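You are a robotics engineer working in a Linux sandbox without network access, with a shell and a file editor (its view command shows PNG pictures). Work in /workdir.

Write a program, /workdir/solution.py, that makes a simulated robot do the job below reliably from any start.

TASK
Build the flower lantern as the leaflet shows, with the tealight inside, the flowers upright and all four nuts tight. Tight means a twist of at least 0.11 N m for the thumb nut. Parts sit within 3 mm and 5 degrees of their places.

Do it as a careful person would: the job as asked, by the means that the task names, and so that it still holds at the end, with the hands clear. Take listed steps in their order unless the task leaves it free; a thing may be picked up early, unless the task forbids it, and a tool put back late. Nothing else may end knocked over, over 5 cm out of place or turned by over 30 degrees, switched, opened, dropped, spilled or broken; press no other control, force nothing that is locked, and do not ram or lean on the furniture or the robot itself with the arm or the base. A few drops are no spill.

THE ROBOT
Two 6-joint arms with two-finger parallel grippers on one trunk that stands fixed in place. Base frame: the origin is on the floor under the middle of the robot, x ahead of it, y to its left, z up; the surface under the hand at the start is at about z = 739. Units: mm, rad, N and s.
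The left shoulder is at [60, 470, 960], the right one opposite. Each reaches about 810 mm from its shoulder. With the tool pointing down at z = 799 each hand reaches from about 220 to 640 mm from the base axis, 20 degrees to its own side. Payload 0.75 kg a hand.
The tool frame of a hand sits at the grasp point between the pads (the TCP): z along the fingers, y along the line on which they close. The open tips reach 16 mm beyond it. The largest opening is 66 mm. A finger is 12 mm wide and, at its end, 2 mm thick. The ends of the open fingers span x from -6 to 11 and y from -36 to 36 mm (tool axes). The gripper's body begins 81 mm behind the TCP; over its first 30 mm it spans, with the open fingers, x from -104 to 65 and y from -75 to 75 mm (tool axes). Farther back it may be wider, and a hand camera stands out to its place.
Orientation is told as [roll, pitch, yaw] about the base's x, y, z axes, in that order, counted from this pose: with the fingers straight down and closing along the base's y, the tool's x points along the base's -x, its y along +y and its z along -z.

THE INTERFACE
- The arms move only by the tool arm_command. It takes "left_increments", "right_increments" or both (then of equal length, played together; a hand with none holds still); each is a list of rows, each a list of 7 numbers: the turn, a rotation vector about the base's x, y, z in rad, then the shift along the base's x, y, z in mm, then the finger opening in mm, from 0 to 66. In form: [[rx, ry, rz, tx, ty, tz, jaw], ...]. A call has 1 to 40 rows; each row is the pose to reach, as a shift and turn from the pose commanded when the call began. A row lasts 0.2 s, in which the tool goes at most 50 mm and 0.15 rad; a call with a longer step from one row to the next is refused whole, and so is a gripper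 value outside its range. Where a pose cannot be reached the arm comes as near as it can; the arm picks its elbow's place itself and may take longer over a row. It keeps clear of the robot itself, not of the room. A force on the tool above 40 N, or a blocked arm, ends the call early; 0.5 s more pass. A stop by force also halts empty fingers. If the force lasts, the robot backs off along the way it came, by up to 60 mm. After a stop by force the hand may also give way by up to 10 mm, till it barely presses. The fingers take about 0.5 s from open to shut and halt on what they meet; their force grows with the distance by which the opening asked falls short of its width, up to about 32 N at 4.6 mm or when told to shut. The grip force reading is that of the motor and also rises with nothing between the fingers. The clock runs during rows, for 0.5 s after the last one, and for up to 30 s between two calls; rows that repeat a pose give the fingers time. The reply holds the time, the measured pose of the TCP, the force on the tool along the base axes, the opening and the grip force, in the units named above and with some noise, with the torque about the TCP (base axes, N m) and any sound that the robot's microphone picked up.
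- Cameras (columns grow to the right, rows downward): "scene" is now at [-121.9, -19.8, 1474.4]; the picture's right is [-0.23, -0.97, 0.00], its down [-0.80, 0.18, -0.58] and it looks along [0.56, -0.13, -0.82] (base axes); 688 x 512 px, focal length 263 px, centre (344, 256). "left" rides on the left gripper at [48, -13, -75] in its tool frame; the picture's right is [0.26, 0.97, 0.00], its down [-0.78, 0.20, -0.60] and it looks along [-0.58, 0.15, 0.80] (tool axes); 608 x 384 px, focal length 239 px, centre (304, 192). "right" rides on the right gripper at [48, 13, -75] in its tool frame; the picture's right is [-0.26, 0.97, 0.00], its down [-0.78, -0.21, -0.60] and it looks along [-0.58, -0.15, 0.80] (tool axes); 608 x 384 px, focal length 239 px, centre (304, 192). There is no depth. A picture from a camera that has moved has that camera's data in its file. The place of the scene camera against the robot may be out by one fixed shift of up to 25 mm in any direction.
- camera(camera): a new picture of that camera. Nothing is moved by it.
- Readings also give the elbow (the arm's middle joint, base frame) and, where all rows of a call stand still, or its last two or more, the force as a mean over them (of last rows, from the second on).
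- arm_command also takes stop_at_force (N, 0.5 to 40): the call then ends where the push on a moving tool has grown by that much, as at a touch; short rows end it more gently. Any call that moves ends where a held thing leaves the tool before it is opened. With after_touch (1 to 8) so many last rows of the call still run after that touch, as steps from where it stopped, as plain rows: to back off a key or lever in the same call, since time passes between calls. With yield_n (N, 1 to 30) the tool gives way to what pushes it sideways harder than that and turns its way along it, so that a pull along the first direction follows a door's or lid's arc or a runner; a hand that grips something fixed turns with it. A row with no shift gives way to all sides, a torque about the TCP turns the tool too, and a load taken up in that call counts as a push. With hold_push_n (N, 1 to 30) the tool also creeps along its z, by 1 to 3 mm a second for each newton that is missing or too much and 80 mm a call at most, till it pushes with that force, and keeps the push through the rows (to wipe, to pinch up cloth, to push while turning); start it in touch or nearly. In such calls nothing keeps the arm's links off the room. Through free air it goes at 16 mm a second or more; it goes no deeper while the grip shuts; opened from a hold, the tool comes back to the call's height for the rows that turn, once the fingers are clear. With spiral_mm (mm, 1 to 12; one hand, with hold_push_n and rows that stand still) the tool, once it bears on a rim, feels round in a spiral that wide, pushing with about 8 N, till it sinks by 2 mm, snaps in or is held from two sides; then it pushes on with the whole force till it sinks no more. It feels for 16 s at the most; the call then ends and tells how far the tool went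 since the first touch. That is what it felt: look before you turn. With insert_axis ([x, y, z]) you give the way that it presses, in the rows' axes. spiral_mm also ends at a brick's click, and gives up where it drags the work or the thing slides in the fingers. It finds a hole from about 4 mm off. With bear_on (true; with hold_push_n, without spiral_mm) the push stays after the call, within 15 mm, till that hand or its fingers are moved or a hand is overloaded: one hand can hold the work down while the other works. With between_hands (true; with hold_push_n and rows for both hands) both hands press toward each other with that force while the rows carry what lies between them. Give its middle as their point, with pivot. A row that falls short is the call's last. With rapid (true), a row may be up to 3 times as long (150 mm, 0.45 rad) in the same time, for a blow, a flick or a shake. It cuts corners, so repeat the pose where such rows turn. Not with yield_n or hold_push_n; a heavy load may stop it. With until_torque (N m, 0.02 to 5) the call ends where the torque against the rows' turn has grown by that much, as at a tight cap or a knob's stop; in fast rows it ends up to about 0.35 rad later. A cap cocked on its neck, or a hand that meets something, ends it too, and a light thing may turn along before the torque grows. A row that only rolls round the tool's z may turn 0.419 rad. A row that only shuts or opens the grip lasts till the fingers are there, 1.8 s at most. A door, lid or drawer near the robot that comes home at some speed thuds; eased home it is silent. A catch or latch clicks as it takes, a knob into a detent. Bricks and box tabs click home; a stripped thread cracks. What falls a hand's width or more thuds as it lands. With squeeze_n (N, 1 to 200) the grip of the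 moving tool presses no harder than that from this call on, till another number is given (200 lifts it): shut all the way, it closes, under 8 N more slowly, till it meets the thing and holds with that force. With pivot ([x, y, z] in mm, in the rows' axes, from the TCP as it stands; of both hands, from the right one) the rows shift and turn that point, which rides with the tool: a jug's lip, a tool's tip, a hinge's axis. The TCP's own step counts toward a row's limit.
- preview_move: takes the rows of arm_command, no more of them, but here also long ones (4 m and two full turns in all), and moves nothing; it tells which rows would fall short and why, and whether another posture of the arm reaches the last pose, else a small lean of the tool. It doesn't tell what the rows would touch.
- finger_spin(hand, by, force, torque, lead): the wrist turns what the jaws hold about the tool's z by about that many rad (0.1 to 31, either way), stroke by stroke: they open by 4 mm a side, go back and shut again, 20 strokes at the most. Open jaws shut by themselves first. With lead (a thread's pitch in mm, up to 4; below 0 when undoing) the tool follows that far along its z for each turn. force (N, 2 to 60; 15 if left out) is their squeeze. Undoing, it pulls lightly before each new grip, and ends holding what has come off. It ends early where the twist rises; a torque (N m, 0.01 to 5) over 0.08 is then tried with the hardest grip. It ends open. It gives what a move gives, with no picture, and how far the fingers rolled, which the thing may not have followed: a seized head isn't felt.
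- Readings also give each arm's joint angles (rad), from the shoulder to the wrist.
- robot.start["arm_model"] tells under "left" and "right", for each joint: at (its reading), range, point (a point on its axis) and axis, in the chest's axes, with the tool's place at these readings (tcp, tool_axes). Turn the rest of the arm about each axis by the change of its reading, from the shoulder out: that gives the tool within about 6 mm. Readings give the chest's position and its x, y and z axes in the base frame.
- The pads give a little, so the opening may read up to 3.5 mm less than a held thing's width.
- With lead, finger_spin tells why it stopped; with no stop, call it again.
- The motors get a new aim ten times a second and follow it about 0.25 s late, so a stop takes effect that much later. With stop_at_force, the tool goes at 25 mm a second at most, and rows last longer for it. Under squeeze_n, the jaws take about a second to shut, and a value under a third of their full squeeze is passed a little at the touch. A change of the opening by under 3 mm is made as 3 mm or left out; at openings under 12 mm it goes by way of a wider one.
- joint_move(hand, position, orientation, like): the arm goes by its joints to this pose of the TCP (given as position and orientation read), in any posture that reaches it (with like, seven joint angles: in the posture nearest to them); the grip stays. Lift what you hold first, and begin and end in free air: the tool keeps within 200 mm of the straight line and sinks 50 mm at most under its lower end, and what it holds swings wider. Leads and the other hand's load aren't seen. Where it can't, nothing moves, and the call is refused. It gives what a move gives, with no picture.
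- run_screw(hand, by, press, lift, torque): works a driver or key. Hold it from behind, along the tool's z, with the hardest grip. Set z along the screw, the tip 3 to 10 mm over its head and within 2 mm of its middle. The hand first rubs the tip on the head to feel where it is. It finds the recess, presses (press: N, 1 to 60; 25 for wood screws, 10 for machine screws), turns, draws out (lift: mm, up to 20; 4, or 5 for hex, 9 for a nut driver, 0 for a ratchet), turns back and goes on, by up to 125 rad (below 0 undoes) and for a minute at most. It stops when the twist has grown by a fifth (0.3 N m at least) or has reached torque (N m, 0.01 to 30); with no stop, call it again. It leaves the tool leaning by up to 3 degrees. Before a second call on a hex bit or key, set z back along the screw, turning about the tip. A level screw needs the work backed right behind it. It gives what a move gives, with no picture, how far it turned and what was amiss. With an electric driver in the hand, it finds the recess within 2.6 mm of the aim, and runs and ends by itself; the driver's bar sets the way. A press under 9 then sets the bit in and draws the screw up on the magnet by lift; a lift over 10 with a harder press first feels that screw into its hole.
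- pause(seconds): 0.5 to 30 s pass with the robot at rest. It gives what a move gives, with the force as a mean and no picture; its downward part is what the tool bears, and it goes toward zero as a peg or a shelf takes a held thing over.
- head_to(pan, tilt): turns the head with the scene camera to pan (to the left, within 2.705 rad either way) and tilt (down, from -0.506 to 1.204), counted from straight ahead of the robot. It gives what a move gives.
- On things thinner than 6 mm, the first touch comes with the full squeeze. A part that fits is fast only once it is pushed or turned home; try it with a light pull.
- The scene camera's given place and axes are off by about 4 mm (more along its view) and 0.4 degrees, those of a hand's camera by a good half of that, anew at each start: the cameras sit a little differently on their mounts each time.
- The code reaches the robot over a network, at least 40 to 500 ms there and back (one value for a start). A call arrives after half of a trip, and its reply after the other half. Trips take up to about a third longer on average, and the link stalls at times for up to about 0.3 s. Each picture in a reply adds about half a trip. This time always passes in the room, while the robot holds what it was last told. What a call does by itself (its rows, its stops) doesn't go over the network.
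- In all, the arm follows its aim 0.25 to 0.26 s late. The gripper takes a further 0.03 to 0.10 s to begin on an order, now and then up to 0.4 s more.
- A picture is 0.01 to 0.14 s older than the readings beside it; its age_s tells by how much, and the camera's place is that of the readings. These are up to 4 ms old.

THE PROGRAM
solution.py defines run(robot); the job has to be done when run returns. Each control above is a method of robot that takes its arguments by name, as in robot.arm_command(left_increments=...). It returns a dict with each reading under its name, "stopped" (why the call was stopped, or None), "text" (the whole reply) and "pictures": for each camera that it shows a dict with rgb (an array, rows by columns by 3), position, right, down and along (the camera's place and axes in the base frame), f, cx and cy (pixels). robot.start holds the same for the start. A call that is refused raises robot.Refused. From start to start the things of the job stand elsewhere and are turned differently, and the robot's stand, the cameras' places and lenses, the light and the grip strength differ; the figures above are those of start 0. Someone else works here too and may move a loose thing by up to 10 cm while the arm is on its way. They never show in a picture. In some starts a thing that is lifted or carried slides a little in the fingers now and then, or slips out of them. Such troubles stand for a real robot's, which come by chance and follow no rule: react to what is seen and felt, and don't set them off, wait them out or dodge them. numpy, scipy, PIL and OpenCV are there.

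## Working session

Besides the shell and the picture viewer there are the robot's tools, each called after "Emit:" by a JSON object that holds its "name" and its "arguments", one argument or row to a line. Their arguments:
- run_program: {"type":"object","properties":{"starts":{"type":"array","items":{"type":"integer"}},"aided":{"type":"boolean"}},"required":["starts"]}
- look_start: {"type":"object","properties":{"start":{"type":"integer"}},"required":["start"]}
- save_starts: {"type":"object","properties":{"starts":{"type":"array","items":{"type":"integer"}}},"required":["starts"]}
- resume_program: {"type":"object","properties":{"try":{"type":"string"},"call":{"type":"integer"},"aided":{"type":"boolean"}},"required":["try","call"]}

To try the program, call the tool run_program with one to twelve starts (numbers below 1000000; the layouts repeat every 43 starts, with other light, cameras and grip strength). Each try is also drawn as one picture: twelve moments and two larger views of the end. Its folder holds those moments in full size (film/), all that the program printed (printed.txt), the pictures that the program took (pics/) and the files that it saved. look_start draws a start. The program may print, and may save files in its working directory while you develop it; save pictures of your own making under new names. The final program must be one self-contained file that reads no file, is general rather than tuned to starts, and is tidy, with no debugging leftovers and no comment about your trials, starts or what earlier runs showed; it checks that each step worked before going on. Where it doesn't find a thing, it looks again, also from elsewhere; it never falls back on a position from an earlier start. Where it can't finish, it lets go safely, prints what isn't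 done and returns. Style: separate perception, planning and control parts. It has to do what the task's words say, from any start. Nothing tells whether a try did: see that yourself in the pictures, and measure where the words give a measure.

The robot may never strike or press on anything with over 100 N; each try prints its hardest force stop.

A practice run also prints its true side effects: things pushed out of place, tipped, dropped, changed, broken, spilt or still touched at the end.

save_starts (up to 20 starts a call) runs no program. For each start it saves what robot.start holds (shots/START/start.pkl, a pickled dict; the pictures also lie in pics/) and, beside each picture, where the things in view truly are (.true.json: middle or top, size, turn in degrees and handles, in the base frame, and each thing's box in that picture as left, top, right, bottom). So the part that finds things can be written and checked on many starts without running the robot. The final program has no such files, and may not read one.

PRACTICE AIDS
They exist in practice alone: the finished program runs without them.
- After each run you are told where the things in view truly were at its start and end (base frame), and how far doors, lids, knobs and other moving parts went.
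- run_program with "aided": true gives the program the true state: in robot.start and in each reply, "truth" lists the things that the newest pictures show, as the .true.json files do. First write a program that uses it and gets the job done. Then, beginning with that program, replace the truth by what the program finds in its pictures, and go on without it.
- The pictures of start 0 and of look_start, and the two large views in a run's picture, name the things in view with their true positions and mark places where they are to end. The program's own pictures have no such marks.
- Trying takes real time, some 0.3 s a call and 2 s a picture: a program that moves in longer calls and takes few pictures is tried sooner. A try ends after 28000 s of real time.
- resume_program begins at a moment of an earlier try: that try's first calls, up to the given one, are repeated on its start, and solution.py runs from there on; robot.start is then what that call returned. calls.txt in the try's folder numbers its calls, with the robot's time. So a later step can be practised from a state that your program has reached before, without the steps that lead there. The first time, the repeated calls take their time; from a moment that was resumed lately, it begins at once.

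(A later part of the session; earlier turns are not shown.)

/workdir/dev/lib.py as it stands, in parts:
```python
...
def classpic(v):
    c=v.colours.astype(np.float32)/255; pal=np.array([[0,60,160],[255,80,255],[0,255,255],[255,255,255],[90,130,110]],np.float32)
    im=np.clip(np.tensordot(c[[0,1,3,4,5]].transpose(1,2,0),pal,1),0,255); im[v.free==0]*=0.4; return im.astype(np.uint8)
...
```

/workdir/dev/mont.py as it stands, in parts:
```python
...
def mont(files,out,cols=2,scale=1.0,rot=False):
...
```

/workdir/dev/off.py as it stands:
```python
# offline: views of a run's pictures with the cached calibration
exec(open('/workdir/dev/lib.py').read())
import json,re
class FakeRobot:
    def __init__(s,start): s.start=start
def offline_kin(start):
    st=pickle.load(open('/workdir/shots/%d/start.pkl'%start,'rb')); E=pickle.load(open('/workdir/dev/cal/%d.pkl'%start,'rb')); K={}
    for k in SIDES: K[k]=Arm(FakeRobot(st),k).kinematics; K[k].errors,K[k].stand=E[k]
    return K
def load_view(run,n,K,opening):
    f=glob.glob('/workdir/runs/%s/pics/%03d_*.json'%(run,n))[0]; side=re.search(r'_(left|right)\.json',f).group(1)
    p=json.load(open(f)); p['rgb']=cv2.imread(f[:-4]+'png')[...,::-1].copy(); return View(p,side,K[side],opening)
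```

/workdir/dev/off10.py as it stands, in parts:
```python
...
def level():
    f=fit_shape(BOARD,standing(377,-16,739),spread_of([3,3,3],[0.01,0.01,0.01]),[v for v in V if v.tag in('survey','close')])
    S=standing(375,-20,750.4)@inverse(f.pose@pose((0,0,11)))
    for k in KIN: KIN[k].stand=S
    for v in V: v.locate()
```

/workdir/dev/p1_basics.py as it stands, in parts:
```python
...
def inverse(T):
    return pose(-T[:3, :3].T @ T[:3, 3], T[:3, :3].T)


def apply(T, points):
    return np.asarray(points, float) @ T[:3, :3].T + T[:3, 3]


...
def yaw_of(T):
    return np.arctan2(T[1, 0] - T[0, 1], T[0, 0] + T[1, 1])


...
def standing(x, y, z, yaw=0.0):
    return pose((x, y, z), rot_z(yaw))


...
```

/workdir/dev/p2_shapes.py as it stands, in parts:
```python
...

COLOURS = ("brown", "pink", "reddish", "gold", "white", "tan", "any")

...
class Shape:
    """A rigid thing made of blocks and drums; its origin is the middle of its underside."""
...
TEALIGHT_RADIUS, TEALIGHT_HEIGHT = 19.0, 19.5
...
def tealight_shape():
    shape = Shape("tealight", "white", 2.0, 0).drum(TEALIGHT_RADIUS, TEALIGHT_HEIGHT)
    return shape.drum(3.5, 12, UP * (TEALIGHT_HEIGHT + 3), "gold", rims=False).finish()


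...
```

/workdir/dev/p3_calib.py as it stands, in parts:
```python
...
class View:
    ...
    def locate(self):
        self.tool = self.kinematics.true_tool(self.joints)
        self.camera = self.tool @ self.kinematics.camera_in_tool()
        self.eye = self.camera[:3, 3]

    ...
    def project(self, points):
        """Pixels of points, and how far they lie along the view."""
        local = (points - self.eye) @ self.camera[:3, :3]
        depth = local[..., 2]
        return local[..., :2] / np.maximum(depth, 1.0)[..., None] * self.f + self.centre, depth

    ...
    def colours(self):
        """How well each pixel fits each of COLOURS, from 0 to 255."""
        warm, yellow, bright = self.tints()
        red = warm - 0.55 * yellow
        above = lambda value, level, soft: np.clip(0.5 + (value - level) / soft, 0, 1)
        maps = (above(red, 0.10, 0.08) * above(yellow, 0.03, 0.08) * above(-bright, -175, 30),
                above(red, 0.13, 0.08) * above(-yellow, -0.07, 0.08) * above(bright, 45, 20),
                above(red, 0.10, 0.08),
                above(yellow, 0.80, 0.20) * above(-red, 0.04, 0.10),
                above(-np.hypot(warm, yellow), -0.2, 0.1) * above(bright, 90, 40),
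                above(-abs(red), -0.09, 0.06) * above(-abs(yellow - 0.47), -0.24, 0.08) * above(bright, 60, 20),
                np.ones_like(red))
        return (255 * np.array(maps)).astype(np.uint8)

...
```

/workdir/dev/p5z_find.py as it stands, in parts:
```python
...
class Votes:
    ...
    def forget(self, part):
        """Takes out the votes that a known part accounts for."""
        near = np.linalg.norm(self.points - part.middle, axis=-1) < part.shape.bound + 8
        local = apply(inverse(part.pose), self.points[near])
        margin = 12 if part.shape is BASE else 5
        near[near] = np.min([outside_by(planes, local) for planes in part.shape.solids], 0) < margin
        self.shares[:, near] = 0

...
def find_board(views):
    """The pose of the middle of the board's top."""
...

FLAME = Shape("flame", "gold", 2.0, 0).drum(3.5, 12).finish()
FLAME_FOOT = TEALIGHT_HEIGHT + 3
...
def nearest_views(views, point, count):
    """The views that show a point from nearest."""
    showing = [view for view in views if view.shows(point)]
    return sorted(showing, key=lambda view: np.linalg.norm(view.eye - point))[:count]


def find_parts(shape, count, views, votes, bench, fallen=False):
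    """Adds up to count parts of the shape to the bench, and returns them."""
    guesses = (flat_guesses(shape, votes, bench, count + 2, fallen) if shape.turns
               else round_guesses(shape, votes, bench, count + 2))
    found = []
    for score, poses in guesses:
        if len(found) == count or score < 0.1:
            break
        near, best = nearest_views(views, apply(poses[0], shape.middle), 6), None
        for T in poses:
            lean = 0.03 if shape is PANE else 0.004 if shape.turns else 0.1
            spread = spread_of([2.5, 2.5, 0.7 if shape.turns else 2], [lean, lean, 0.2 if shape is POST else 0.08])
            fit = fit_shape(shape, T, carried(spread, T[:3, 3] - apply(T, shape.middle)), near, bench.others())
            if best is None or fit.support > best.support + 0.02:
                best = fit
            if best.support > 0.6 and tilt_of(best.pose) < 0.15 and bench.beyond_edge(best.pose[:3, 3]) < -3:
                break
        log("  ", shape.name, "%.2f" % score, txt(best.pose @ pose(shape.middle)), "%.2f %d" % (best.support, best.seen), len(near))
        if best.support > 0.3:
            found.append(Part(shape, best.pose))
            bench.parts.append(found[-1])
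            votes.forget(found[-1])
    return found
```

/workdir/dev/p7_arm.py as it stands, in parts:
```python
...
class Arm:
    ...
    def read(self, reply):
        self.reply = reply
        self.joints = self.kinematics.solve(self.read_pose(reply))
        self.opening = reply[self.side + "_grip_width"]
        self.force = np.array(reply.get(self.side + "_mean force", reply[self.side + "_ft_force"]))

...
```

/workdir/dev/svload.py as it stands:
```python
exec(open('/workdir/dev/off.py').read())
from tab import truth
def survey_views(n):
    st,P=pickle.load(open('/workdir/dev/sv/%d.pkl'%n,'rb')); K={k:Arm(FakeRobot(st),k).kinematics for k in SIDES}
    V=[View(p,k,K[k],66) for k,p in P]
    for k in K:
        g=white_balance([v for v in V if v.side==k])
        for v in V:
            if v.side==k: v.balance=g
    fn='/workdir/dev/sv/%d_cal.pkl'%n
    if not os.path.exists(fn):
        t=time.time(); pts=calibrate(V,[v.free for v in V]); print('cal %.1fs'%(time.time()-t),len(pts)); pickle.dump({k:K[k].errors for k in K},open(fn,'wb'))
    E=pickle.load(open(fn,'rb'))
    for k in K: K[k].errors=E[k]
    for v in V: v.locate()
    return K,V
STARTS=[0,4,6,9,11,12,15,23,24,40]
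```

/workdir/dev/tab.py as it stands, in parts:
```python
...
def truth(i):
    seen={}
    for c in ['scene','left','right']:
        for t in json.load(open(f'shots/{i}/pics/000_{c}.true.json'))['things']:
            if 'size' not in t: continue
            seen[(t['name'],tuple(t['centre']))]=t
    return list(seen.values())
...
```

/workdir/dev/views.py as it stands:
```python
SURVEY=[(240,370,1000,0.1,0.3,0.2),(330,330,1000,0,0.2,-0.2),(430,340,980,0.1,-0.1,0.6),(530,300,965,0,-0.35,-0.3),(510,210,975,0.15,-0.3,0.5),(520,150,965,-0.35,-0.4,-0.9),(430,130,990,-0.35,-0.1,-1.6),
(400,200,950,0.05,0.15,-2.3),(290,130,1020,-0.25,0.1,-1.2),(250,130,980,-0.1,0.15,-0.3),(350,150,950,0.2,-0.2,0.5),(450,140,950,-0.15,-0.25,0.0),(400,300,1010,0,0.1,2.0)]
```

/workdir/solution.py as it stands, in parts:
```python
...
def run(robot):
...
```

```bash
cd /workdir; cat dev/p8_skills.py dev/rig.py; cat solution.py
```

```text
# ======================================================================================
# Control: the hands' skills
# ======================================================================================

PARKED = {side: pose((260, 440 * sign, 1000), POINTING_DOWN) for side, sign in SIDES.items()}


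class Hand:
    """An arm that takes, carries and puts the bench's parts."""

    def __init__(self, arm, bench, planner):
        self.arm, self.side, self.bench, self.planner = arm, arm.side, bench, planner
        self.part = self.held = self.width = None  # what it holds, at which pose in the tool's frame

    def travel(self, T):
        load = np.zeros((0, 3)) if self.part is None else apply(self.held, self.part.shape.skin[::7])
        self.arm.pass_through(self.arm.postures(self.planner.way(self.side, self.arm.tool, T, load)))
        self.carry()

    def park(self):
        if np.linalg.norm(difference(self.arm.tool, PARKED[self.side])[:3]) > 40:
            self.travel(PARKED[self.side])

    def carry(self):
        if self.part is not None:
            self.part.pose = self.arm.tool @ self.held

    def locate(self, part, views, shift=3.0):
        """Corrects the pose of a part that stands on the bench."""
        flat = tilt_of(part.pose) < 0.1
        lean = 0.03 if part.shape is PANE else 0.003 if flat else 0.1
        spread = spread_of([shift, shift, 0.4 if flat else 1.5], [lean, lean, shift / max(part.shape.radius, 40)])
        group = self.bench.lantern() if part.shape is BASE else [part]
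        riders = [Part(rider.shape, inverse(part.pose) @ rider.pose) for rider in group[1:]]
        others = self.bench.others(*group)
        fit = fit_shape(part.shape, part.pose, spread, views, others, riders=riders)
        log("   locate", part.shape.name, txt(fit.pose), mm(difference(fit.pose, part.pose)), "%.2f %d" % (fit.support, fit.seen))
        debug(views[-1], part.shape, fit.pose, others, False, riders)
        if fit.seen < 60:
            return
        if fit.support < 0.5:
            raise Trouble(f"the {part.shape.name} is not where it was")
        if part.shape is BASE:
            self.bench.move_base(fit.pose)
        part.pose = fit.pose

    def feel_held(self, view, pivoted=False):
        """Corrects the pose of the held part in the tool's frame."""
        fit = fit_held(self.part.shape, self.held, view, pivoted)
        log("   held", mm(difference(fit.pose, self.held)), "%.2f %d" % (fit.support, fit.seen))
        debug(view, self.part.shape, fit.pose, (), True)
        self.held = fit.pose
        self.carry()

    def take(self, part, grip):
        arm = self.arm
        tool = self.planner.taking(self.side, part, grip, self.planner.obstacles(part))[1]
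        in_part = inverse(part.pose) @ tool
        arm.jaw = grip.opening
        self.travel(backed(tool, STAND_OFF))
        self.locate(part, [arm.look()])
        tool = part.pose @ in_part
        arm.line(backed(tool, 22))
        arm.line(backed(tool, 5), 60)
        arm.settle(tool, across=1.0, along=1.0, angle=0.02, tries=3)
        log("   at grip", mm(arm.miss(tool, (0, 0, 0))))
        arm.set_jaw(0)
        log("   width", arm.opening)
        if abs(arm.opening - grip.width + 1) > 2.5:
            raise Trouble(f"the grip missed the {part.shape.name}")
        self.part, self.width = part, grip.width
        self.held = inverse(arm.tool) @ tool @ inverse(grip.tool)
        self.held[1, 3] = inverse(grip.tool)[1, 3]
        view = arm.look()
        spread = spread_of([1.5, 1.5, 0.4], [0.004, 0.004, 0.02])
        into = np.kron(np.eye(2), view.tool[:3, :3].T)
        fit = fit_shape(part.shape, self.held, into @ spread @ into.T, [view], self.bench.others(part), held=True)
        log("   gripped", mm(difference(fit.pose, self.held)), "%.2f %d" % (fit.support, fit.seen))
        debug(view, part.shape, fit.pose, self.bench.others(part), True)
        self.held = fit.pose
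        arm.line(raised(arm.tool, 25), 60)
        self.feel_held(arm.look())

    def let_go(self, gap=2.5):
        self.carry()
        self.arm.set_jaw(self.width + 2 * gap)
        self.part = None

    def viewpoint(self, near, group):
        """A pose level with near from which the camera shows the part well."""
        kinematics, best = self.arm.kinematics, (-np.inf, near)
        for shift in np.vstack([np.zeros(3), *(radius * ring_directions(8) for radius in (45, 90, 135))]):
            T = shifted(near, shift)
            if wrist_distance(kinematics, T) < WRIST_REACH:
                view = self.last_view.moved_to(T)
                others = self.bench.others(*group, self.part) + ([Part(self.part.shape, T @ self.held)] if self.part else [])
                length = np.minimum(group_edges(group, np.eye(4), view, others, False)[4], 3).sum()
                best = max(best, (min(length, 800) - 3 * np.linalg.norm(shift), T), key=lambda pair: pair[0])
        return best[1]

    def press(self, T, depth, speed=20, **options):
        """Goes down to depth below T; returns how far above T the tool then is."""
        self.arm.line(raised(T, -depth), speed, bearing=True, **options)
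        self.carry()
        return self.arm.tool[2, 3] - T[2, 3]

    def bring(self, seat):
        """Brings the held part near its seat and returns its pose there in the base's frame."""
        arm, bench, shape = self.arm, self.bench, self.part.shape
        tool = self.planner.building(self.side, shape, seat, self.held, self.width, self.planner.obstacles(self.part))[1]
        if tool is None:
            raise Trouble(f"the {shape.name} can't be built in as it is held")
        in_base = inverse(bench.base.pose) @ tool @ self.held
        self.last_view = arm.look()
        self.travel(self.viewpoint(self.planner.aloft(self.side, raised(tool, ENTRY[shape] + 12), apply(self.held, shape.skin[::7])), bench.lantern()))
        self.check_aim(3.0)
        return in_base

    def check_aim(self, shift):
        view = self.arm.look()
        self.feel_held(view)
        self.locate(self.bench.base, [view], shift)

    def enter(self, in_base):
        """Sets the held part into what guides it to its seat."""
        arm, shape = self.arm, self.part.shape
        aim = lambda height: raised(self.bench.base.pose @ in_base @ inverse(self.held), ENTRY[shape] + height)
        self.travel(aim(16))
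        for offset in np.vstack([np.zeros((2, 3)), 1.0 * ring_directions(4), 2.0 * ring_directions(4)]):
            arm.line(aim(7), 20)
            self.carry()
            self.check_aim(1.0)
            foot = self.held[:3, 3]
            arm.line(shifted(aim(3), offset), 20)
            arm.settle(shifted(aim(3), offset), foot, across=0.7, tries=4)
            log("   above", mm(arm.miss(shifted(aim(3), offset), foot)), arm.force)
            before = arm.force[2]
            left = self.press(shifted(aim(0), offset), 8)
            log("   in", left, mm(arm.miss(aim(0), foot)), arm.force)
            if left < -3.5 and arm.force[2] < 9:
                return aim(-ENTRY[shape])
            debug(arm.look(), shape, self.held, (), True)
            arm.line(aim(14), 30)
        raise Trouble(f"the {shape.name} doesn't go in")
# dev helper for experiments: calibrated arms (cached per start), logging
exec(open('/workdir/dev/lib.py').read())
import re
from views import SURVEY
START=int(re.search(r'start(\d+)',os.getcwd()).group(1)) if 'start' in os.getcwd() else None
class Spy:
    def __init__(s,r): s.r=r; s.start=r.start; s.Refused=r.Refused; s.truth={}; s.note(r.start); s.t=0; s.n=0; s.log=[]
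    def fix_start(s):
        if 'left_position' not in s.start or not all(k in s.start.get('pictures',{}) for k in SIDES):
            s.start=dict(s.pause(seconds=0.5)); s.start['pictures']={k:s.camera(camera=k)['pictures'][k] for k in SIDES}
    def note(s,rep):
        T=rep.get('truth')
        if T: s.last_truth=T if isinstance(T,list) else sum(T.values(),[])
        s.t=rep.get('t',0)
    def __getattr__(s,n):
        f=getattr(s.r,n)
        def g(**k):
            rep=f(**k); s.note(rep); s.n+=1
            if n!='camera': s.log.append((n,k,{a:b for a,b in rep.items() if a not in('pictures','truth')}))
            return rep
        return g
def truths(robot,name):
    return list({tuple(t['centre']):t for t in robot.last_truth if name in t['name']}.values())
def brief(robot,name): return [(t['centre'],t['yaw'],t['tilt']) for t in truths(robot,name)]
def setup(robot):
    robot.fix_start()
    A={k:Arm(robot,k) for k in SIDES}; fn='/workdir/dev/cal/%d.pkl'%START
    if not os.path.exists(fn):
        V=[]
        for x,y,z,r,p,w in SURVEY:
            for k,s in SIDES.items():
                A[k].pass_through(A[k].postures([pose((x,y*s,z),tool_axes(r*s,p,w*s))])); V.append(A[k].look())
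        calibrate(V,[v.free for v in V])
        b=truths(robot,'board') or [t for t in (robot.start['truth'] if isinstance(robot.start['truth'],list) else sum(robot.start['truth'].values(),[])) if 'board' in t['name']]
        b=b[0]['centre']
        f=fit_shape(BOARD,standing(b[0],b[1],739),spread_of([6,6,3],[0.01,0.01,0.01]),V); print('board',txt(f.pose),f.support)
        S=standing(b[0],b[1],750.4)@inverse(f.pose@pose((0,0,11)))
        os.makedirs('/workdir/dev/cal',exist_ok=True); pickle.dump({k:(A[k].kinematics.errors,S) for k in A},open(fn,'wb'))
    E=pickle.load(open(fn,'rb'))
    for k in A: A[k].kinematics.errors,A[k].kinematics.stand=E[k]
    return A
SHOTS=[]
def shot(im,text=''):
    im=im.copy(); cv2.putText(im,text,(4,16),0,0.55,(0,255,255),2); SHOTS.append(im)
def finish(cols=4):
    if SHOTS: mont(SHOTS,'/tmp/run.png',cols)
def look_from(side,eye,target,roll):
    s=SIDES[side]; d=unit(np.array([-0.25,0.067*s,0.96])); R0=tool_axes(0,0,roll)
    R=turn_between(R0@d,unit(np.array(target,float)-eye))@R0
    return pose(eye-R@np.array([48,-13*s,-75.]),R)
def fly(arm,T,**k): arm.pass_through(arm.postures([T]),**k)
def crop(v,c,r=45,size=450):
    p,d=v.project(np.array(c,float)); rp=r*v.f/d; s=size/2/rp; M=np.array([[s,0,size/2-p[0]*s],[0,s,size/2-p[1]*s]])
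    im=cv2.warpAffine(v.rgb[...,::-1].copy(),M,(size,size),flags=cv2.INTER_CUBIC); return ((im[::-1,::-1]/255.)**0.7*255).astype(np.uint8)
def mm(d): return (d*[1,1,1,1e3,1e3,1e3]).round(2)
def grip_of(point,yaw,tilt,x=2.0):
    """tool pose in the part's frame"""
    return pose(point,tool_axes(0,-tilt,yaw))@pose((-x,0,0))
log=print
DEBUG=[True]
def debug(view,shape,T,others,held,riders=()):
    if DEBUG[0]: shot(show(view,shape,T,others,held,size=360,riders=riders),shape.name+(' held' if held else ''))
NAMES={'lantern base':BASE,'battery tealight':TEALIGHT,'lantern roof':ROOF,'grooved post':POST,'flower pane':PANE,'thumb nut':NUT}
def true_bench():
    from tab import truth
    cwd=os.getcwd(); os.chdir('/workdir'); T=truth(START%43); os.chdir(cwd)
    b=[t for t in T if 'board' in t['name']][0]['centre']; bench=Bench(standing(b[0],b[1],750.4))
    for t in T:
        if t['name'] in NAMES:
            sh=NAMES[t['name']]; bench.parts.append(Part(sh,standing(*t['centre'][:2],750.4,np.radians(t['yaw']))))
            if sh is PANE: bench.racks.append(Part(RACK,bench.parts[-1].pose))
    return bench
def save_state(name,bench,H): pickle.dump(([(p.shape.name,p.pose,p.seat) for p in bench.parts],{k:(h.arm.lead,h.arm.jaw) for k,h in H.items()}),open('/workdir/dev/cal/state_%d_%s.pkl'%(START,name),'wb'))
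def load_state(name,bench,H):
    P,a=pickle.load(open('/workdir/dev/cal/state_%d_%s.pkl'%(START,name),'rb')); S={s.name:s for s in NAMES.values()}; bench.parts=[]
    for n,T,seat in P: bench.parts.append(Part(S[n],T)); bench.parts[-1].seat=seat
    for k in H: H[k].arm.lead,H[k].arm.jaw=a[k]
def rig(robot):
    A=setup(robot); bench=true_bench(); planner=Planner(bench,{k:A[k].kinematics for k in A})
    return bench,planner,{k:Hand(A[k],bench,planner) for k in A}
exec(open('/workdir/dev/rig.py').read())
def run(robot):
    t0=time.time(); robot=Spy(robot); print('wall',t0%10000)
    A={k:Arm(robot,k) for k in SIDES}; V=[]; P=[]
    for k,s in SIDES.items():
        A[k].take_charge(); A[k].pass_through(A[k].postures([PARKED[k]]))
    for k,s in SIDES.items():
        for x,y,z,r,p,w in SURVEY:
            A[k].pass_through(A[k].postures([pose((x,y*s,z),tool_axes(r*s,p,w*s))])); P.append((k,robot.camera(camera=k)['pictures'][k]))
        A[k].pass_through(A[k].postures([PARKED[k]]))
    st=dict(robot.start)
    os.makedirs('/workdir/dev/sv',exist_ok=True); pickle.dump((st,P),open('/workdir/dev/sv/%d.pkl'%START,'wb')); print('wall',time.time()%10000,time.time()-t0)
```

```bash
cd /workdir; export OMP_NUM_THREADS=1 OPENBLAS_NUM_THREADS=1; sed -i 's/if best.support > 0.3:$/if best.support > 0.5:/; s/margin = 12 if part.shape is BASE else 5/margin = 12 if part.shape in (BASE, NUT) else 5/; s/near = np.linalg.norm(self.points - part.middle, axis=-1) < part.shape.bound + 8/near = np.linalg.norm(self.points - part.middle, axis=-1) < part.shape.bound + 14/' dev/p5z_find.py; (python3 dev/det.py -q 0 4 6 9 11 > /tmp/a.txt 2>&1 &  python3 dev/det.py -q 12 15 23 24 40 > /tmp/b.txt 2>&1; wait); cat /tmp/a.txt /tmp/b.txt
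```

```text
== start 0 (373.71 -118.73 748.71 yaw 0.33 tilt 0.06) [375.0, -120.0, 752.0] 0.8s
  base 1 -0,-0,-0 t0/0 y1
  roof 1 0,0,0 t0/0 y1
  post 4 0,0,0 t0/0 y0|0,0,0 t0/0 y-0|0,0,0 t0/0 y1|0,0,0 t0/0 y0
  pane 4 0,0,-0 t2/2 y1|0,-1,-0 t1/2 y0|0,-0,-0 t2/2 y1|1,-0,0 t1/2 y0
  nut 4 0,-0,-0 t1/0|0,-0,1 t2/0|0,-0,1 t0/0|0,-0,1 t0/0
  tealight 0 
  time 2.1 9.7
== start 4 (528.27 -23.74 747.93 yaw -0.38 tilt 0.50) [525.0, -20.0, 752.0] 0.7s
  base 1 -0,1,-1 t0/0 y0
  roof 1 -0,0,-0 t0/0 y0
  post 4 -0,0,0 t0/0 y-0|-0,0,-1 t0/0 y0|-0,0,-0 t0/0 y-1|-0,0,-1 t0/0 y-0
  pane 4 -0,0,-0 t2/2 y-0|0,0,-1 t2/2 y-0|-0,1,-1 t2/2 y-0|-0,0,0 t2/2 y0
  nut 4 -1,0,1 t0/0|0,-1,-1 t0/0|0,-1,-1 t0/0|-1,-0,-1 t0/0
  tealight 0 
  time 1.9 9.6
== start 6 (470.46 81.23 749.74 yaw 0.15 tilt 0.11) [475.0, 80.0, 752.0] 1.0s
  base 1 -0,-0,-1 t0/0 y0
  roof 1 -0,-0,0 t0/0 y-0
  post 4 0,0,-1 t0/0 y-0|-0,0,-0 t0/0 y0|0,0,-0 t0/0 y-0|-0,0,-0 t0/0 y0
  pane 4 -0,0,-0 t2/2 y0|-0,-0,0 t2/2 y0|-0,0,-0 t2/2 y0|-0,0,-0 t2/2 y0
  nut 4 -0,-0,1 t0/0|-0,-0,-0 t1/0|-0,-0,0 t0/0|-0,-0,-0 t0/0
  tealight 0 
  time 2.2 10.2
== start 9 (476.99 -16.35 751.65 yaw 0.29 tilt 0.43) [475.0, -20.0, 752.0] 0.7s
  base 1 -0,-0,-0 t0/0 y0
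  roof 1 0,-0,-0 t0/0 y-0
  post 4 1,-0,-1 t0/0 y0|0,-1,0 t0/0 y0|0,-0,-0 t0/0 y0|-0,-1,-0 t0/0 y0
  pane 4 0,1,-1 t2/2 y0|0,0,-1 t2/2 y0|0,0,-1 t2/2 y0|0,1,-0 t2/2 y0
  nut 4 0,0,0 t0/0|0,0,-0 t1/0|0,-0,0 t0/0|0,-0,1 t3/0
  tealight 0 
  time 1.9 10.1
== start 11 (471.71 -66.78 752.86 yaw 0.48 tilt 0.21) [475.0, -70.0, 752.0] 0.7s
  base 1 0,1,-1 t0/0 y1
  roof 1 0,0,-0 t0/0 y0
  post 4 1,0,-2 t0/0 y0|-1,0,-0 t0/0 y0|0,-1,-2 t0/0 y0|1,0,-0 t0/0 y2
  pane 4 -0,2,-1 t2/2 y1|1,1,-2 t2/2 y1|0,2,-1 t1/2 y1|0,2,-1 t2/2 y1
  nut 4 0,1,-1 t1/0|0,1,-1 t0/0|1,1,-2 t0/0|1,1,-1 t2/0
  tealight 0 
  time 2.0 9.6
== start 12 (475.38 33.67 751.05 yaw 0.47 tilt 0.26) [475.0, 30.0, 752.0] 1.1s
  base 1 -1,-0,-1 t0/0 y1
  roof 1 -0,-0,0 t0/0 y0
  post 4 -0,-0,-0 t0/0 y0|-0,-0,0 t0/0 y0|-0,0,0 t0/0 y1|-0,0,-1 t0/0 y1
  pane 4 -0,-0,-0 t2/2 y1|-1,-0,-0 t2/2 y1|-0,-0,-0 t2/2 y1|-0,-0,-0 t2/2 y1
  nut 4 -0,-0,0 t0/0|0,-1,0 t1/0|-0,-1,0 t0/0|0,0,1 t89/90
  tealight 0 
  time 2.4 10.9
== start 15 (378.70 -69.74 750.12 yaw 0.17 tilt 0.42) [375.0, -70.0, 752.0] 0.7s
  base 1 1,0,0 t0/0 y0
  roof 1 0,1,2 t0/0 y-0
  post 4 -0,0,-1 t0/0 y1|0,0,-1 t0/0 y0|-0,0,-1 t0/0 y2|0,0,-1 t0/0 y0
  pane 4 1,0,-1 t1/2 y0|1,1,-0 t2/2 y0|0,0,0 t1/2 y0|0,0,-0 t1/2 y1
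  nut 4 0,0,2 t1/0|0,0,-1 t1/0|0,-0,0 t4/0|1,-2,-0 t70/90
  tealight 0 
  time 1.8 10.1
== start 23 (369.02 -20.98 749.91 yaw -0.16 tilt 0.09) [375.0, -20.0, 752.0] 0.7s
  base 1 -0,-0,-0 t0/0 y-0
  roof 1 0,-0,1 t0/0 y-0
  post 4 -0,-0,0 t0/0 y0|-0,-0,0 t0/0 y-1|-0,-0,0 t0/0 y0|-0,-0,0 t0/0 y-0
  pane 4 -0,0,-0 t2/2 y-0|0,-0,-0 t1/2 y0|0,-1,-0 t0/2 y0|0,-0,-1 t2/2 y-0
  nut 4 0,-0,-0 t47/43|1,0,-1 t88/90|1,0,-1 t86/90|-0,-0,1 t2/0
  tealight 0 
  time 1.9 11.8
== start 24 (431.93 24.69 745.13 yaw -0.70 tilt 0.19) [425.0, 30.0, 752.0] 0.7s
  base 1 -0,-1,0 t0/0 y-0
  roof 1 -0,-0,1 t0/0 y-1
  post 4 -0,0,0 t0/0 y-1|-0,0,0 t0/0 y-1|-0,-0,1 t0/0 y-0|-0,-0,0 t0/0 y-1
  pane 4 -0,0,-0 t2/2 y-1|-0,-0,1 t2/2 y-1|-0,0,-0 t2/2 y-0|0,-0,0 t1/2 y-1
  nut 4 -0,-1,1 t0/0|-0,-0,1 t1/0|0,-1,0 t1/180|0,-0,-0 t0/0
  tealight 0 
  time 1.9 10.9
== start 40 (428.10 24.04 754.26 yaw -1.04 tilt 0.63) [425.0, 30.0, 752.0] 0.8s
  base 1 0,-1,0 t0/0 y-1
  roof 1 -0,-1,1 t0/0 y-1
  post 4 -1,-1,1 t0/0 y-1|-0,-1,1 t0/0 y-1|-0,-1,0 t0/0 y-1|0,-0,0 t0/0 y-1
  pane 4 -0,0,-0 t2/2 y-1|0,0,-0 t2/2 y-1|-0,0,-0 t2/2 y-1|0,-0,-0 t1/2 y-1
  nut 4 0,-1,1 t0/0|0,-0,1 t0/0|0,-0,1 t1/0|-0,1,2 t91/90
  tealight 0 
  time 2.0 10.9
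```

```bash
cd /workdir; export OMP_NUM_THREADS=1 OPENBLAS_NUM_THREADS=1; cat > /tmp/tl.py <<'E'
exec(open('/workdir/dev/svload.py').read())
out=[]
for n in [0,4,6,9,12,24]:
    K,V=survey_views(n); T=truth(n)
    B=find_board(V); level=standing(*B[:3,3],yaw_of(B))
    for k in K: K[k].stand=level@inverse(B)
    for v in V: v.locate()
    b=[x for x in T if 'board' in x['name']][0]['centre']; S=level@inverse(standing(b[0],b[1],750.4))
    t=[x for x in T if 'tealight' in x['name']][0]; c=apply(S,t['centre']); print(n,t['centre'],t['size'],t['tilt'])
    for v in nearest_views(V,c,6)[::3]:
        p,d=v.project(c); rp=40*v.f/d; s=250/2/rp; M=np.array([[s,0,125-p[0]*s],[0,s,125-p[1]*s]])
        out.append(cv2.warpAffine(v.rgb[...,::-1].copy(),M,(250,250),flags=cv2.INTER_CUBIC)); out.append(cv2.warpAffine(classpic(v),M,(250,250)))
mont(out,'/tmp/run.png',8)
E
python3 /tmp/tl.py
```

```text
0 [210.0, -55.0, 763.0] [38.0, 38.0, 37.0] 22
4 [428.0, -152.0, 768.0] [38.0, 38.0, 37.0] 0
6 [446.0, 413.0, 764.0] [38.0, 38.0, 37.0] 27
9 [605.0, 105.0, 769.0] [38.0, 38.0, 37.0] 0
12 [464.0, -83.0, 769.0] [38.0, 38.0, 37.0] 0
24 [587.0, 189.0, 766.0] [38.0, 38.0, 37.0] 22
```

View /tmp/run.png

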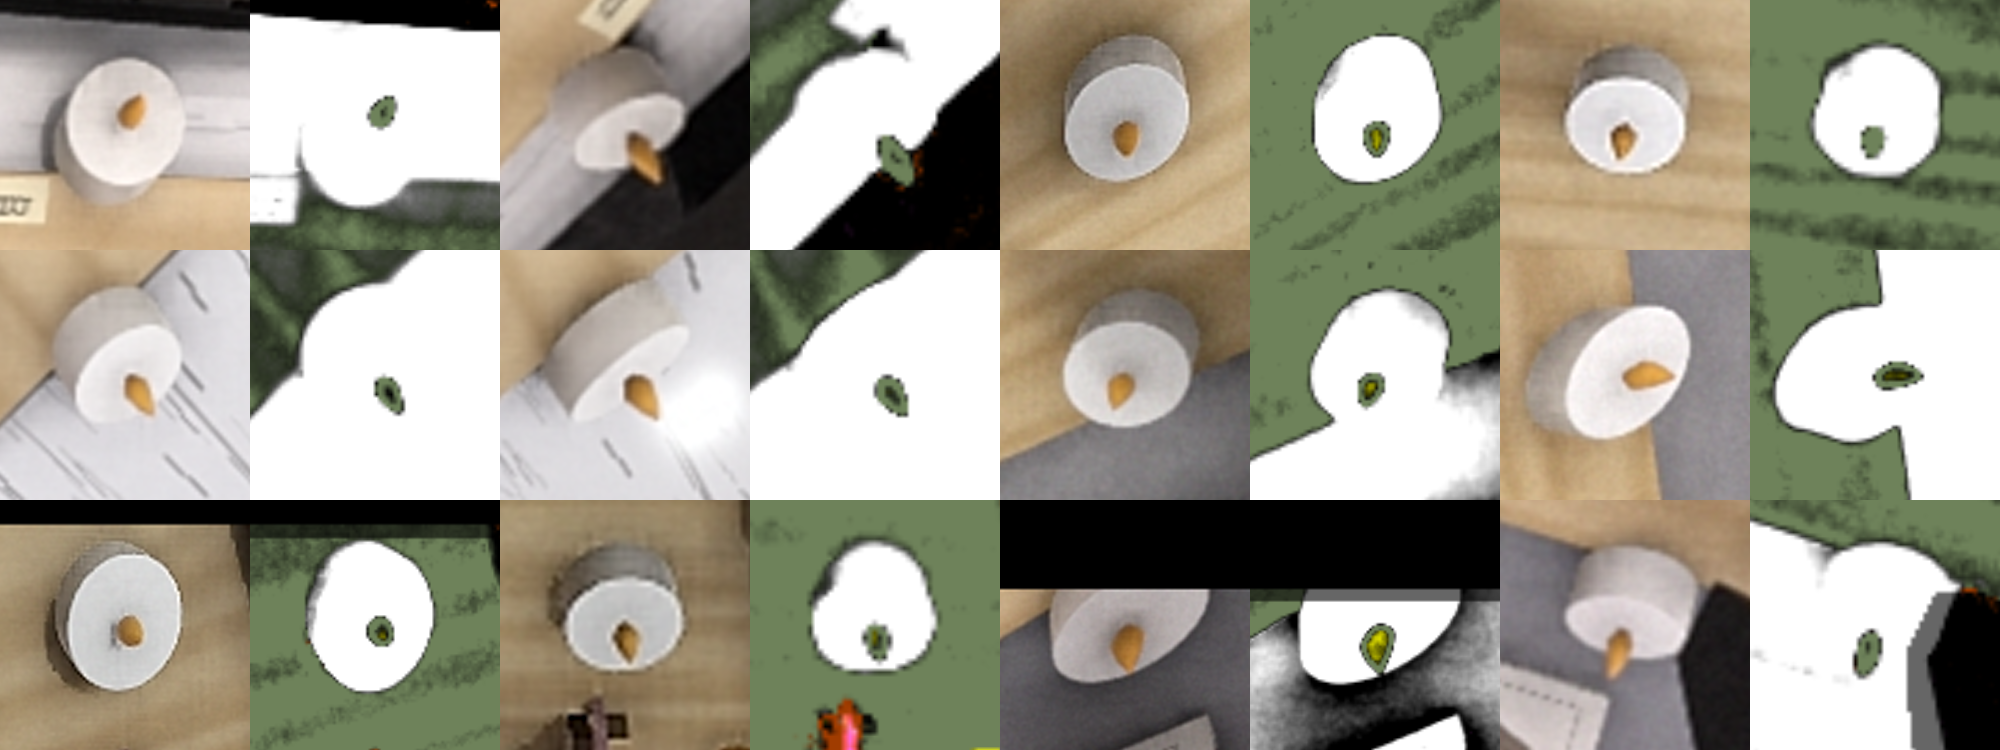

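```bash
cd /workdir; export OMP_NUM_THREADS=1 OPENBLAS_NUM_THREADS=1; python3 - <<'E'
import re
def sub(f,a,b):
    s=open(f).read(); assert a in s,(f,a); open(f,'w').write(s.replace(a,b))
sub('dev/p2_shapes.py','"white", "tan", "any")','"white", "tan", "flame", "any")')
sub('dev/p2_shapes.py','UP * (TEALIGHT_HEIGHT + 3), "gold", rims=False)','UP * (TEALIGHT_HEIGHT + 3), "flame", rims=False)')
sub('dev/p3_calib.py','''        maps = (above(red, 0.10''','''        white = above(-np.hypot(warm, yellow), -0.2, 0.1) * above(bright, 70, 40)
        amid_white = cv2.morphologyEx(white, cv2.MORPH_CLOSE, cv2.getStructuringElement(cv2.MORPH_ELLIPSE, (17, 17)))
        maps = (above(red, 0.10''')
sub('dev/p3_calib.py','''                above(-np.hypot(warm, yellow), -0.2, 0.1) * above(bright, 90, 40),
''','''                white,
''')
sub('dev/p3_calib.py','''                np.ones_like(red))''','''                above(yellow, 0.35, 0.2) * above(warm, 0.2, 0.1) * amid_white,
                np.ones_like(red))''')
sub('dev/p5z_find.py','Shape("flame", "gold"','Shape("flame", "flame"')
E
(python3 dev/det.py 0 4 6 9 11 > /tmp/a.txt 2>&1 &  python3 dev/det.py 12 15 23 24 40 > /tmp/b.txt 2>&1; wait); cat /tmp/a.txt /tmp/b.txt | grep -E "==|teal|time|Err"
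```

```text
== start 0 (373.71 -118.73 748.71 yaw 0.33 tilt 0.06) [375.0, -120.0, 752.0] 1.0s
   tealight 0.47 (208.36 -54.95 762.07 yaw 0.79 tilt 21.51) 0.81 940 6
  tealight 1 0,-0,1 t21/22
  time 2.4 8.9
== start 4 (528.27 -23.74 747.93 yaw -0.38 tilt 0.50) [525.0, -20.0, 752.0] 1.0s
   tealight 0.46 (429.74 -154.95 765.20 yaw -0.00 tilt 0.28) 0.99 955 6
  tealight 1 -1,0,-0 t0/0
  time 2.4 8.1
== start 6 (470.46 81.23 749.74 yaw 0.15 tilt 0.11) [475.0, 80.0, 752.0] 0.9s
   tealight 0.49 (440.13 414.44 762.06 yaw 1.12 tilt 26.18) 0.75 825 6
  tealight 1 -0,0,-1 t26/27
  time 2.3 8.9
== start 9 (476.99 -16.35 751.65 yaw 0.29 tilt 0.43) [475.0, -20.0, 752.0] 0.9s
   tealight 0.72 (606.60 109.00 768.78 yaw 0.01 tilt 0.25) 0.95 1108 6
  tealight 1 0,-0,-1 t0/0
  time 2.3 8.3
== start 11 (471.71 -66.78 752.86 yaw 0.48 tilt 0.21) [475.0, -70.0, 752.0] 0.9s
   tealight 0.37 (627.70 248.94 766.77 yaw 0.56 tilt 27.97) 0.85 528 6
  tealight 1 -0,-1,-3 t27/29
  time 2.3 8.6
== start 12 (475.38 33.67 751.05 yaw 0.47 tilt 0.26) [475.0, 30.0, 752.0] 1.3s
   tealight 0.66 (465.15 -80.06 768.67 yaw 0.02 tilt 0.70) 0.94 1049 6
  tealight 1 -0,-1,-1 t0/0
  time 3.2 9.6
== start 15 (378.70 -69.74 750.12 yaw 0.17 tilt 0.42) [375.0, -70.0, 752.0] 0.9s
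   tealight 0.59 (509.29 79.88 767.55 yaw 0.00 tilt 0.72) 0.92 1039 6
  tealight 1 0,0,-1 t0/0
  time 2.3 8.0
== start 23 (369.02 -20.98 749.91 yaw -0.16 tilt 0.09) [375.0, -20.0, 752.0] 0.9s
   tealight 0.81 (532.80 -111.79 764.51 yaw -0.23 tilt 18.44) 0.97 1213 6
  tealight 1 -1,-0,0 t18/19
  time 2.2 10.8
== start 24 (431.93 24.69 745.13 yaw -0.70 tilt 0.19) [425.0, 30.0, 752.0] 0.9s
   tealight 0.72 (596.10 181.61 759.76 yaw -0.41 tilt 20.77) 0.93 1031 6
  tealight 1 0,-0,-1 t20/22
  time 2.4 9.8
== start 40 (428.10 24.04 754.26 yaw -1.04 tilt 0.63) [425.0, 30.0, 752.0] 1.3s
   tealight 0.60 (550.93 355.03 767.66 yaw 0.47 tilt 26.71) 0.82 693 6
  tealight 1 -0,-1,-0 t26/28
  time 3.5 10.5
```

```bash
cd /workdir; cat runs/025_start3/solution.py; echo ------; cat runs/028_start3/solution.py; echo; cat dev/off.py; tail -30 runs/028_start3/printed.txt | cut -c1-200
```

```text
exec(open('/workdir/dev/rig.py').read())
def run(robot):
    robot=Spy(robot)
    try: body(robot)
    finally: finish(5); pickle.dump(robot.log,open('log.pkl','wb'))
def body(robot):
    global log
    bench,planner,H=rig(robot); load_state('posts',bench,H)
    for p in bench.built(POST): p.pose=bench.seat_pose(POST,p.seat)
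    for n,shape in enumerate([ROOF,NUT]):
        DEBUG[0]=n>0
        t=time.time(); opts=planner.building_grips(shape,bench.open_seats(shape)); plan=planner.direct(bench.loose(shape),opts)
        if plan is None: print('no plan',shape.name,[(round(o[0],1),o[1],round(o[2].tilt,2)) for o in opts]); continue
        part,side,grip,seat=plan; h=H[side]; arm=h.arm
        print(shape.name,side,grip.tilt,seat,'plan %.1fs'%(time.time()-t),'t',arm.reply['t'])
        H['left' if side=='right' else 'right'].park()
        h.take(part,grip)
        if shape is NUT: nut(robot,h,seat); continue
        tool=h.enter(h.bring(seat)); p=h.held[:3,3]
        print('   seat',h.press(tool,5),mm(arm.miss(tool,p)),arm.force)
        h.let_go(5 if shape is ROOF else 2.5); part.seat=seat; print('   open',mm(arm.miss(tool,p)))
        part.pose=bench.seat_pose(shape,seat)
        arm.line(raised(tool,45),60); h.locate(bench.base,[arm.look()],1.5); print('   rel',brief(robot,'base'),brief(robot,shape.name))
        if shape is ROOF: save_state('roof',bench,H); print('calls',robot.n)
def tell(r): return [l for l in r['text'].split('\n') if not l.startswith(('left','right','chest','head'))]
def nut(robot,h,seat):
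    arm=h.arm; bench=h.bench; in_base=h.bring(seat)
    aim=lambda height: raised(bench.base.pose@in_base@inverse(h.held),ENTRY[NUT]+height)
    h.travel(aim(16)); arm.line(aim(7),20); h.carry(); h.check_aim(1.0); foot=h.held[:3,3]; print('foot',foot, 'joints',arm.joints)
    arm.line(aim(3),20); arm.settle(aim(3),foot,across=0.6,tries=5); print('above',mm(arm.miss(aim(3),foot)))
    def state(tag,r=None):
        debug(arm.look(),NUT,h.held,(),True)
        print(tag,mm(arm.miss(aim(0),foot)),arm.force,arm.reply[h.side+'_torque'],arm.opening,'q6 %.2f'%arm.joints[5],[(t['centre'],t['yaw'],t['tilt']) for t in truths(robot,'nut') if t['centre'][2]>800],brief(robot,'base'),tell(r) if r else '')
    h.press(aim(0),4); state('touch')
    for k in range(3):
        q=arm.joints.copy(); q[5]+=0.8
        if q[5]>2.9: break
        arm.step(q-arm.joints); state('rolled',arm.reply)
    for k in range(8):
        r=robot.finger_spin(hand=h.side,by=12,force=15,torque=0.15,lead=0.8); arm.read(r); state('spin',r)
        if r['stopped']: break
------
exec(open('/workdir/dev/rig.py').read())
def run(robot):
    robot=Spy(robot)
    try: body(robot)
    finally: finish(6); pickle.dump(robot.log,open('log.pkl','wb'))
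def body(robot):
    global log
    bench,planner,H=rig(robot); load_state('roof',bench,H)
    for h in H.values(): h.arm.take_charge()
    for n,shape in enumerate([NUT]):
        t=time.time(); opts=planner.building_grips(shape,bench.open_seats(shape)); plan=planner.direct(bench.loose(shape),opts)
        part,side,grip,seat=plan; h=H[side]; arm=h.arm
        H['left' if side=='right' else 'right'].park()
        DEBUG[0]=False
        h.take(part,grip)
        nut(robot,h,seat)
def tell(r): return [l for l in r['text'].split('\n') if not l.startswith(('left','right','chest','head'))]
def upright(T): return standing(*T[:3,3],yaw_of(T@pose((0,0,0),POINTING_DOWN)))@pose((0,0,0),POINTING_DOWN)
def nut(robot,h,seat):
    arm=h.arm; bench=h.bench; in_base=h.bring(seat); part=h.part
    R=rot_z(arm.joints[5]+2.7)@upright(arm.tool)[:3,:3]
    aim=lambda height: pose(bench.seat_pose(NUT,seat)[:3,3]+UP*(ENTRY[NUT]+height)-R@h.held[:3,3],R)
    h.travel(aim(16)); arm.line(aim(7),20); h.carry(); h.check_aim(1.0); foot=h.held[:3,3]; print('foot',foot, 'joints',arm.joints)
    arm.line(aim(3),20); arm.settle(aim(3),foot,across=0.6,tries=5); print('above',mm(arm.miss(aim(3),foot)))
    def state(tag,look=False):
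        r=arm.reply
        print(tag,apply(arm.tool,(0,0,16))-bench.seat_pose(NUT,seat)[:3,3],'tilt %.0f'%(1e3*tilt_of(arm.tool@pose((0,0,0),POINTING_DOWN))),arm.force,'tz',r[h.side+'_torque'][2],'lag %.0f'%(1e3*difference(arm.order,arm.read_pose(r))[5]),arm.opening,'q6 %.2f'%arm.joints[5],*([[(t['centre'],t['yaw'],t['tilt']) for t in truths(robot,'nut') if t['centre'][2]>800],brief(robot,'base')] if look else []),tell(r))
    print('left',h.press(aim(0),7)); state('touch')
    arm.roll(2.7-arm.joints[5]); state('rolled'); arm.relax(); h.carry(); h.part=None
    part.pose=standing(*part.pose[:3,3])
    for k in range(9):
        arm.jaw=27; arm.roll(0); V=[arm.look()]; state('open',True)
        arm.roll(-2.7-arm.joints[5]); V.append(arm.look())
        f=fit_shape(NUT,part.pose,spread_of([2,2,1],[0.002,0.002,1e-4]),V,bench.others(part)); part.pose=standing(*f.pose[:3,3])
        plate=bench.seat_pose(NUT,seat)[2,3]
        print(' nut',f.pose[:3,3],'gap %.2f'%(f.pose[2,3]-plate),'%.2f'%f.support,np.sqrt(np.diag(f.spread))[:3],'in tool',apply(inverse(arm.tool),f.pose[:3,3]))
        for v in V: shot(show(v,NUT,f.pose,(),size=240))
        T=upright(arm.tool); T[:3,3]=[*f.pose[:2,3],plate+3.5+16]; T=T@pose((-0.5,0,0))
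        n=robot.n; arm.settle(T,(0,0,12),across=0.8,along=1.0,tries=5); print(' settle',robot.n-n,mm(arm.miss(T,(0,0,12))))
        arm.jaw=0; arm.roll(0); state('shut')
        if f.pose[2,3]-plate>1.3: arm.roll(2.7-arm.joints[5]); state('  rolled')
        else:
            for j in range(6):
                arm.roll(0.9,0.2); arm.look(); state('  rolled',True)
        part.pose=raised(part.pose,-0.69)

# offline: views of a run's pictures with the cached calibration
exec(open('/workdir/dev/lib.py').read())
import json,re
class FakeRobot:
    def __init__(s,start): s.start=start
def offline_kin(start):
    st=pickle.load(open('/workdir/shots/%d/start.pkl'%start,'rb')); E=pickle.load(open('/workdir/dev/cal/%d.pkl'%start,'rb')); K={}
    for k in SIDES: K[k]=Arm(FakeRobot(st),k).kinematics; K[k].errors,K[k].stand=E[k]
    return K
def load_view(run,n,K,opening):
    f=glob.glob('/workdir/runs/%s/pics/%03d_*.json'%(run,n))[0]; side=re.search(r'_(left|right)\.json',f).group(1)
    p=json.load(open(f)); p['rgb']=cv2.imread(f[:-4]+'png')[...,::-1].copy(); return View(p,side,K[side],opening)
open [-11.89   0.22   4.58] tilt 5 [-0.71 -0.44 -2.68] tz 0.02 lag 1 26.8 q6 2.71 [([247.0, -49.0, 868.0], 112.0, 0)] [([297.0, -21.0, 809.0], -105.0, 0)] ['t: 317.1']
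 nut [247.34 -49.77 862.34] gap -0.13 0.73 [0.04 0.05 0.1 ] in tool [-0.93 -1.28 21.22]
 settle 2 [ 0.13  0.    0.99 -9.54  2.53 -5.95]
shut [-13.59   0.4    2.61] tilt 9 [ 1.47  2.32 -0.48] tz 0.03 lag -0 17.2 q6 -2.69 ['t: 324.6']
  rolled [-15.11   0.28   2.71] tilt 8 [0.6 1.3 0.3] tz 0.21 lag -21 17.2 q6 -1.81 [([246.0, -50.0, 868.0], 59.0, 0)] [([303.0, -47.0, 809.0], -133.0, 0)] ['t: 326.3']
  rolled [-14.58   0.29   2.71] tilt 9 [1.1 2.  0.1] tz 0.18 lag -22 17.2 q6 -0.91 [([246.0, -51.0, 868.0], 7.0, 0)] [([283.0, -94.0, 809.0], 176.0, 0)] ['t: 328.4']
  rolled [-13.13  -1.26   2.99] tilt 9 [3.6 1.4 0.3] tz 0.28 lag -27 17.2 q6 -0.02 [([246.0, -52.0, 868.0], -44.0, 1)] [([243.0, -109.0, 809.0], 131.0, 1)] ['t: 330.6']
  rolled [-12.39  -1.66   3.09] tilt 11 [ 2.9  2.  -0.5] tz 0.24 lag -16 16.9 q6 0.89 [([247.0, -51.0, 868.0], -53.0, 1)] [([243.0, -108.0, 809.0], 131.0, 1)] ['t: 332.7']
  rolled [-13.75  -0.71   2.91] tilt 10 [ 1.5 -0.2  0.7] tz 0.15 lag -17 16.4 q6 1.79 [([253.0, -55.0, 868.0], -61.0, 1)] [([242.0, -111.0, 810.0], 123.0, 1)] ['t: 334.9']
  rolled [-14.16  -0.09   3.52] tilt 10 [ 0.8  2.3 -0.5] tz -0.02 lag 0 0.0 q6 2.52 [([258.0, -65.0, 868.0], -78.0, 0)] [([240.0, -118.0, 809.0], 116.0, 0)] ['t: 336.8', 'stopped in row 5 (right hand)
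open [-13.84  -0.1    3.72] tilt 11 [-0.71 -1.49 -0.45] tz -0.03 lag 3 27.0 q6 2.53 [([258.0, -65.0, 868.0], -78.0, 0)] [([240.0, -118.0, 809.0], 116.0, 0)] ['t: 338.3']
 nut [247.21 -49.3  863.36] gap 0.89 0.09 [0.07 0.1  0.18] in tool [ 2.43  1.07 18.17]
 settle 5 [-4.96  0.11  0.62 -5.64  6.    0.62]
shut [-8.52  0.83  4.07] tilt 6 [-2.06 -3.62 -1.74] tz -0.02 lag 3 0.0 q6 -2.70 ['t: 348.6']
  rolled [-8.17  0.57  8.32] tilt 4 [-3.3 -6.1 -1.2] tz 0.02 lag -10 0.0 q6 -1.82 [([280.0, -54.0, 868.0], -92.0, 0)] [([249.0, -102.0, 809.0], 102.0, 0)] ['t: 350.4']
  rolled [-8.76  1.6  10.88] tilt 18 [-2.6 -4.6  0.2] tz 0.03 lag -6 0.0 q6 -0.92 [([280.0, -54.0, 868.0], -92.0, 0)] [([249.0, -102.0, 809.0], 102.0, 0)] ['t: 352.5']
  rolled [-8.54  2.93 10.5 ] tilt 34 [0.  0.3 0.2] tz 0.02 lag -10 0.0 q6 -0.04 [([280.0, -54.0, 868.0], -92.0, 0)] [([249.0, -102.0, 809.0], 102.0, 0)] ['t: 354.6']
  rolled [-8.76  3.3   6.25] tilt 38 [1.8 2.9 1.5] tz 0.05 lag -14 0.0 q6 0.85 [([280.0, -54.0, 868.0], -92.0, 0)] [([249.0, -102.0, 809.0], 102.0, 0)] ['t: 356.7']
  rolled [-7.5   2.    0.97] tilt 37 [ 1.7  5.4 -0.3] tz -0.02 lag -5 0.0 q6 1.75 [([280.0, -54.0, 868.0], -92.0, 0)] [([249.0, -102.0, 809.0], 102.0, 0)] ['t: 358.9']
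  rolled [-7.19  2.37  0.69] tilt 19 [ 3.   6.2 -0.7] tz 0.04 lag -10 0.0 q6 2.67 [([280.0, -54.0, 868.0], -92.0, 0)] [([249.0, -102.0, 809.0], 102.0, 0)] ['t: 361.0']
open [-9.43  2.46  1.09] tilt 20 [-1.67 -1.55  0.15] tz 0.0 lag -4 26.8 q6 2.67 [([280.0, -54.0, 868.0], -92.0, 0)] [([249.0, -102.0, 809.0], 102.0, 0)] ['t: 363.3']
 nut [246.95 -49.24 861.8 ] gap -0.67 0.03 [0.15 0.15 0.33] in tool [-5.75 -2.41 21.24]
 settle 5 [-0.18  1.58  3.02 11.08 -2.43 -3.4 ]
shut [-13.95  -0.06   0.5 ] tilt 10 [2.28 6.38 2.69] tz 0.01 lag -4 0.0 q6 -2.65 ['t: 373.6']
  rolled [-15.43  -3.06   2.69] tilt 28 [-3.4 -5.7 -0.7] tz 0.02 lag -7 0.0 q6 -1.75 [([280.0, -54.0, 868.0], -94.0, 0)] [([248.0, -100.0, 809.0], 100.0, 0)] ['t: 375.4']
  rolled [-15.2   -1.97   6.38] tilt 31 [-0.2 -0.4  1.7] tz 0.02 lag -11 0.0 q6 -0.87 [([280.0, -54.0, 868.0], -94.0, 0)] [([248.0, -100.0, 809.0], 100.0, 0)] ['t: 377.5']
  rolled [-15.49  -1.8    6.37] tilt 41 [-1.3 -2.4  0.8] tz 0.02 lag -12 0.0 q6 0.02 [([280.0, -54.0, 868.0], -94.0, 0)] [([248.0, -100.0, 809.0], 100.0, 0)] ['t: 379.6']
  rolled [-14.5    0.05   3.95] tilt 39 [1.7 3.3 2.3] tz 0.01 lag -10 0.0 q6 0.91 [([280.0, -54.0, 868.0], -94.0, 0)] [([248.0, -100.0, 809.0], 100.0, 0)] ['t: 381.7']
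  rolled [-14.1    0.44   0.67] tilt 28 [3.5 5.1 3.8] tz 0.03 lag -6 0.0 q6 1.82 [([280.0, -54.0, 868.0], -94.0, 0)] [([248.0, -100.0, 809.0], 100.0, 0)] ['t: 384.0']
  rolled [-12.59   0.2    0.68] tilt 11 [1.8 4.2 0. ] tz 0.01 lag -5 0.0 q6 2.73 [([280.0, -54.0, 868.0], -94.0, 0)] [([248.0, -100.0, 809.0], 100.0, 0)] ['t: 386.2']
```

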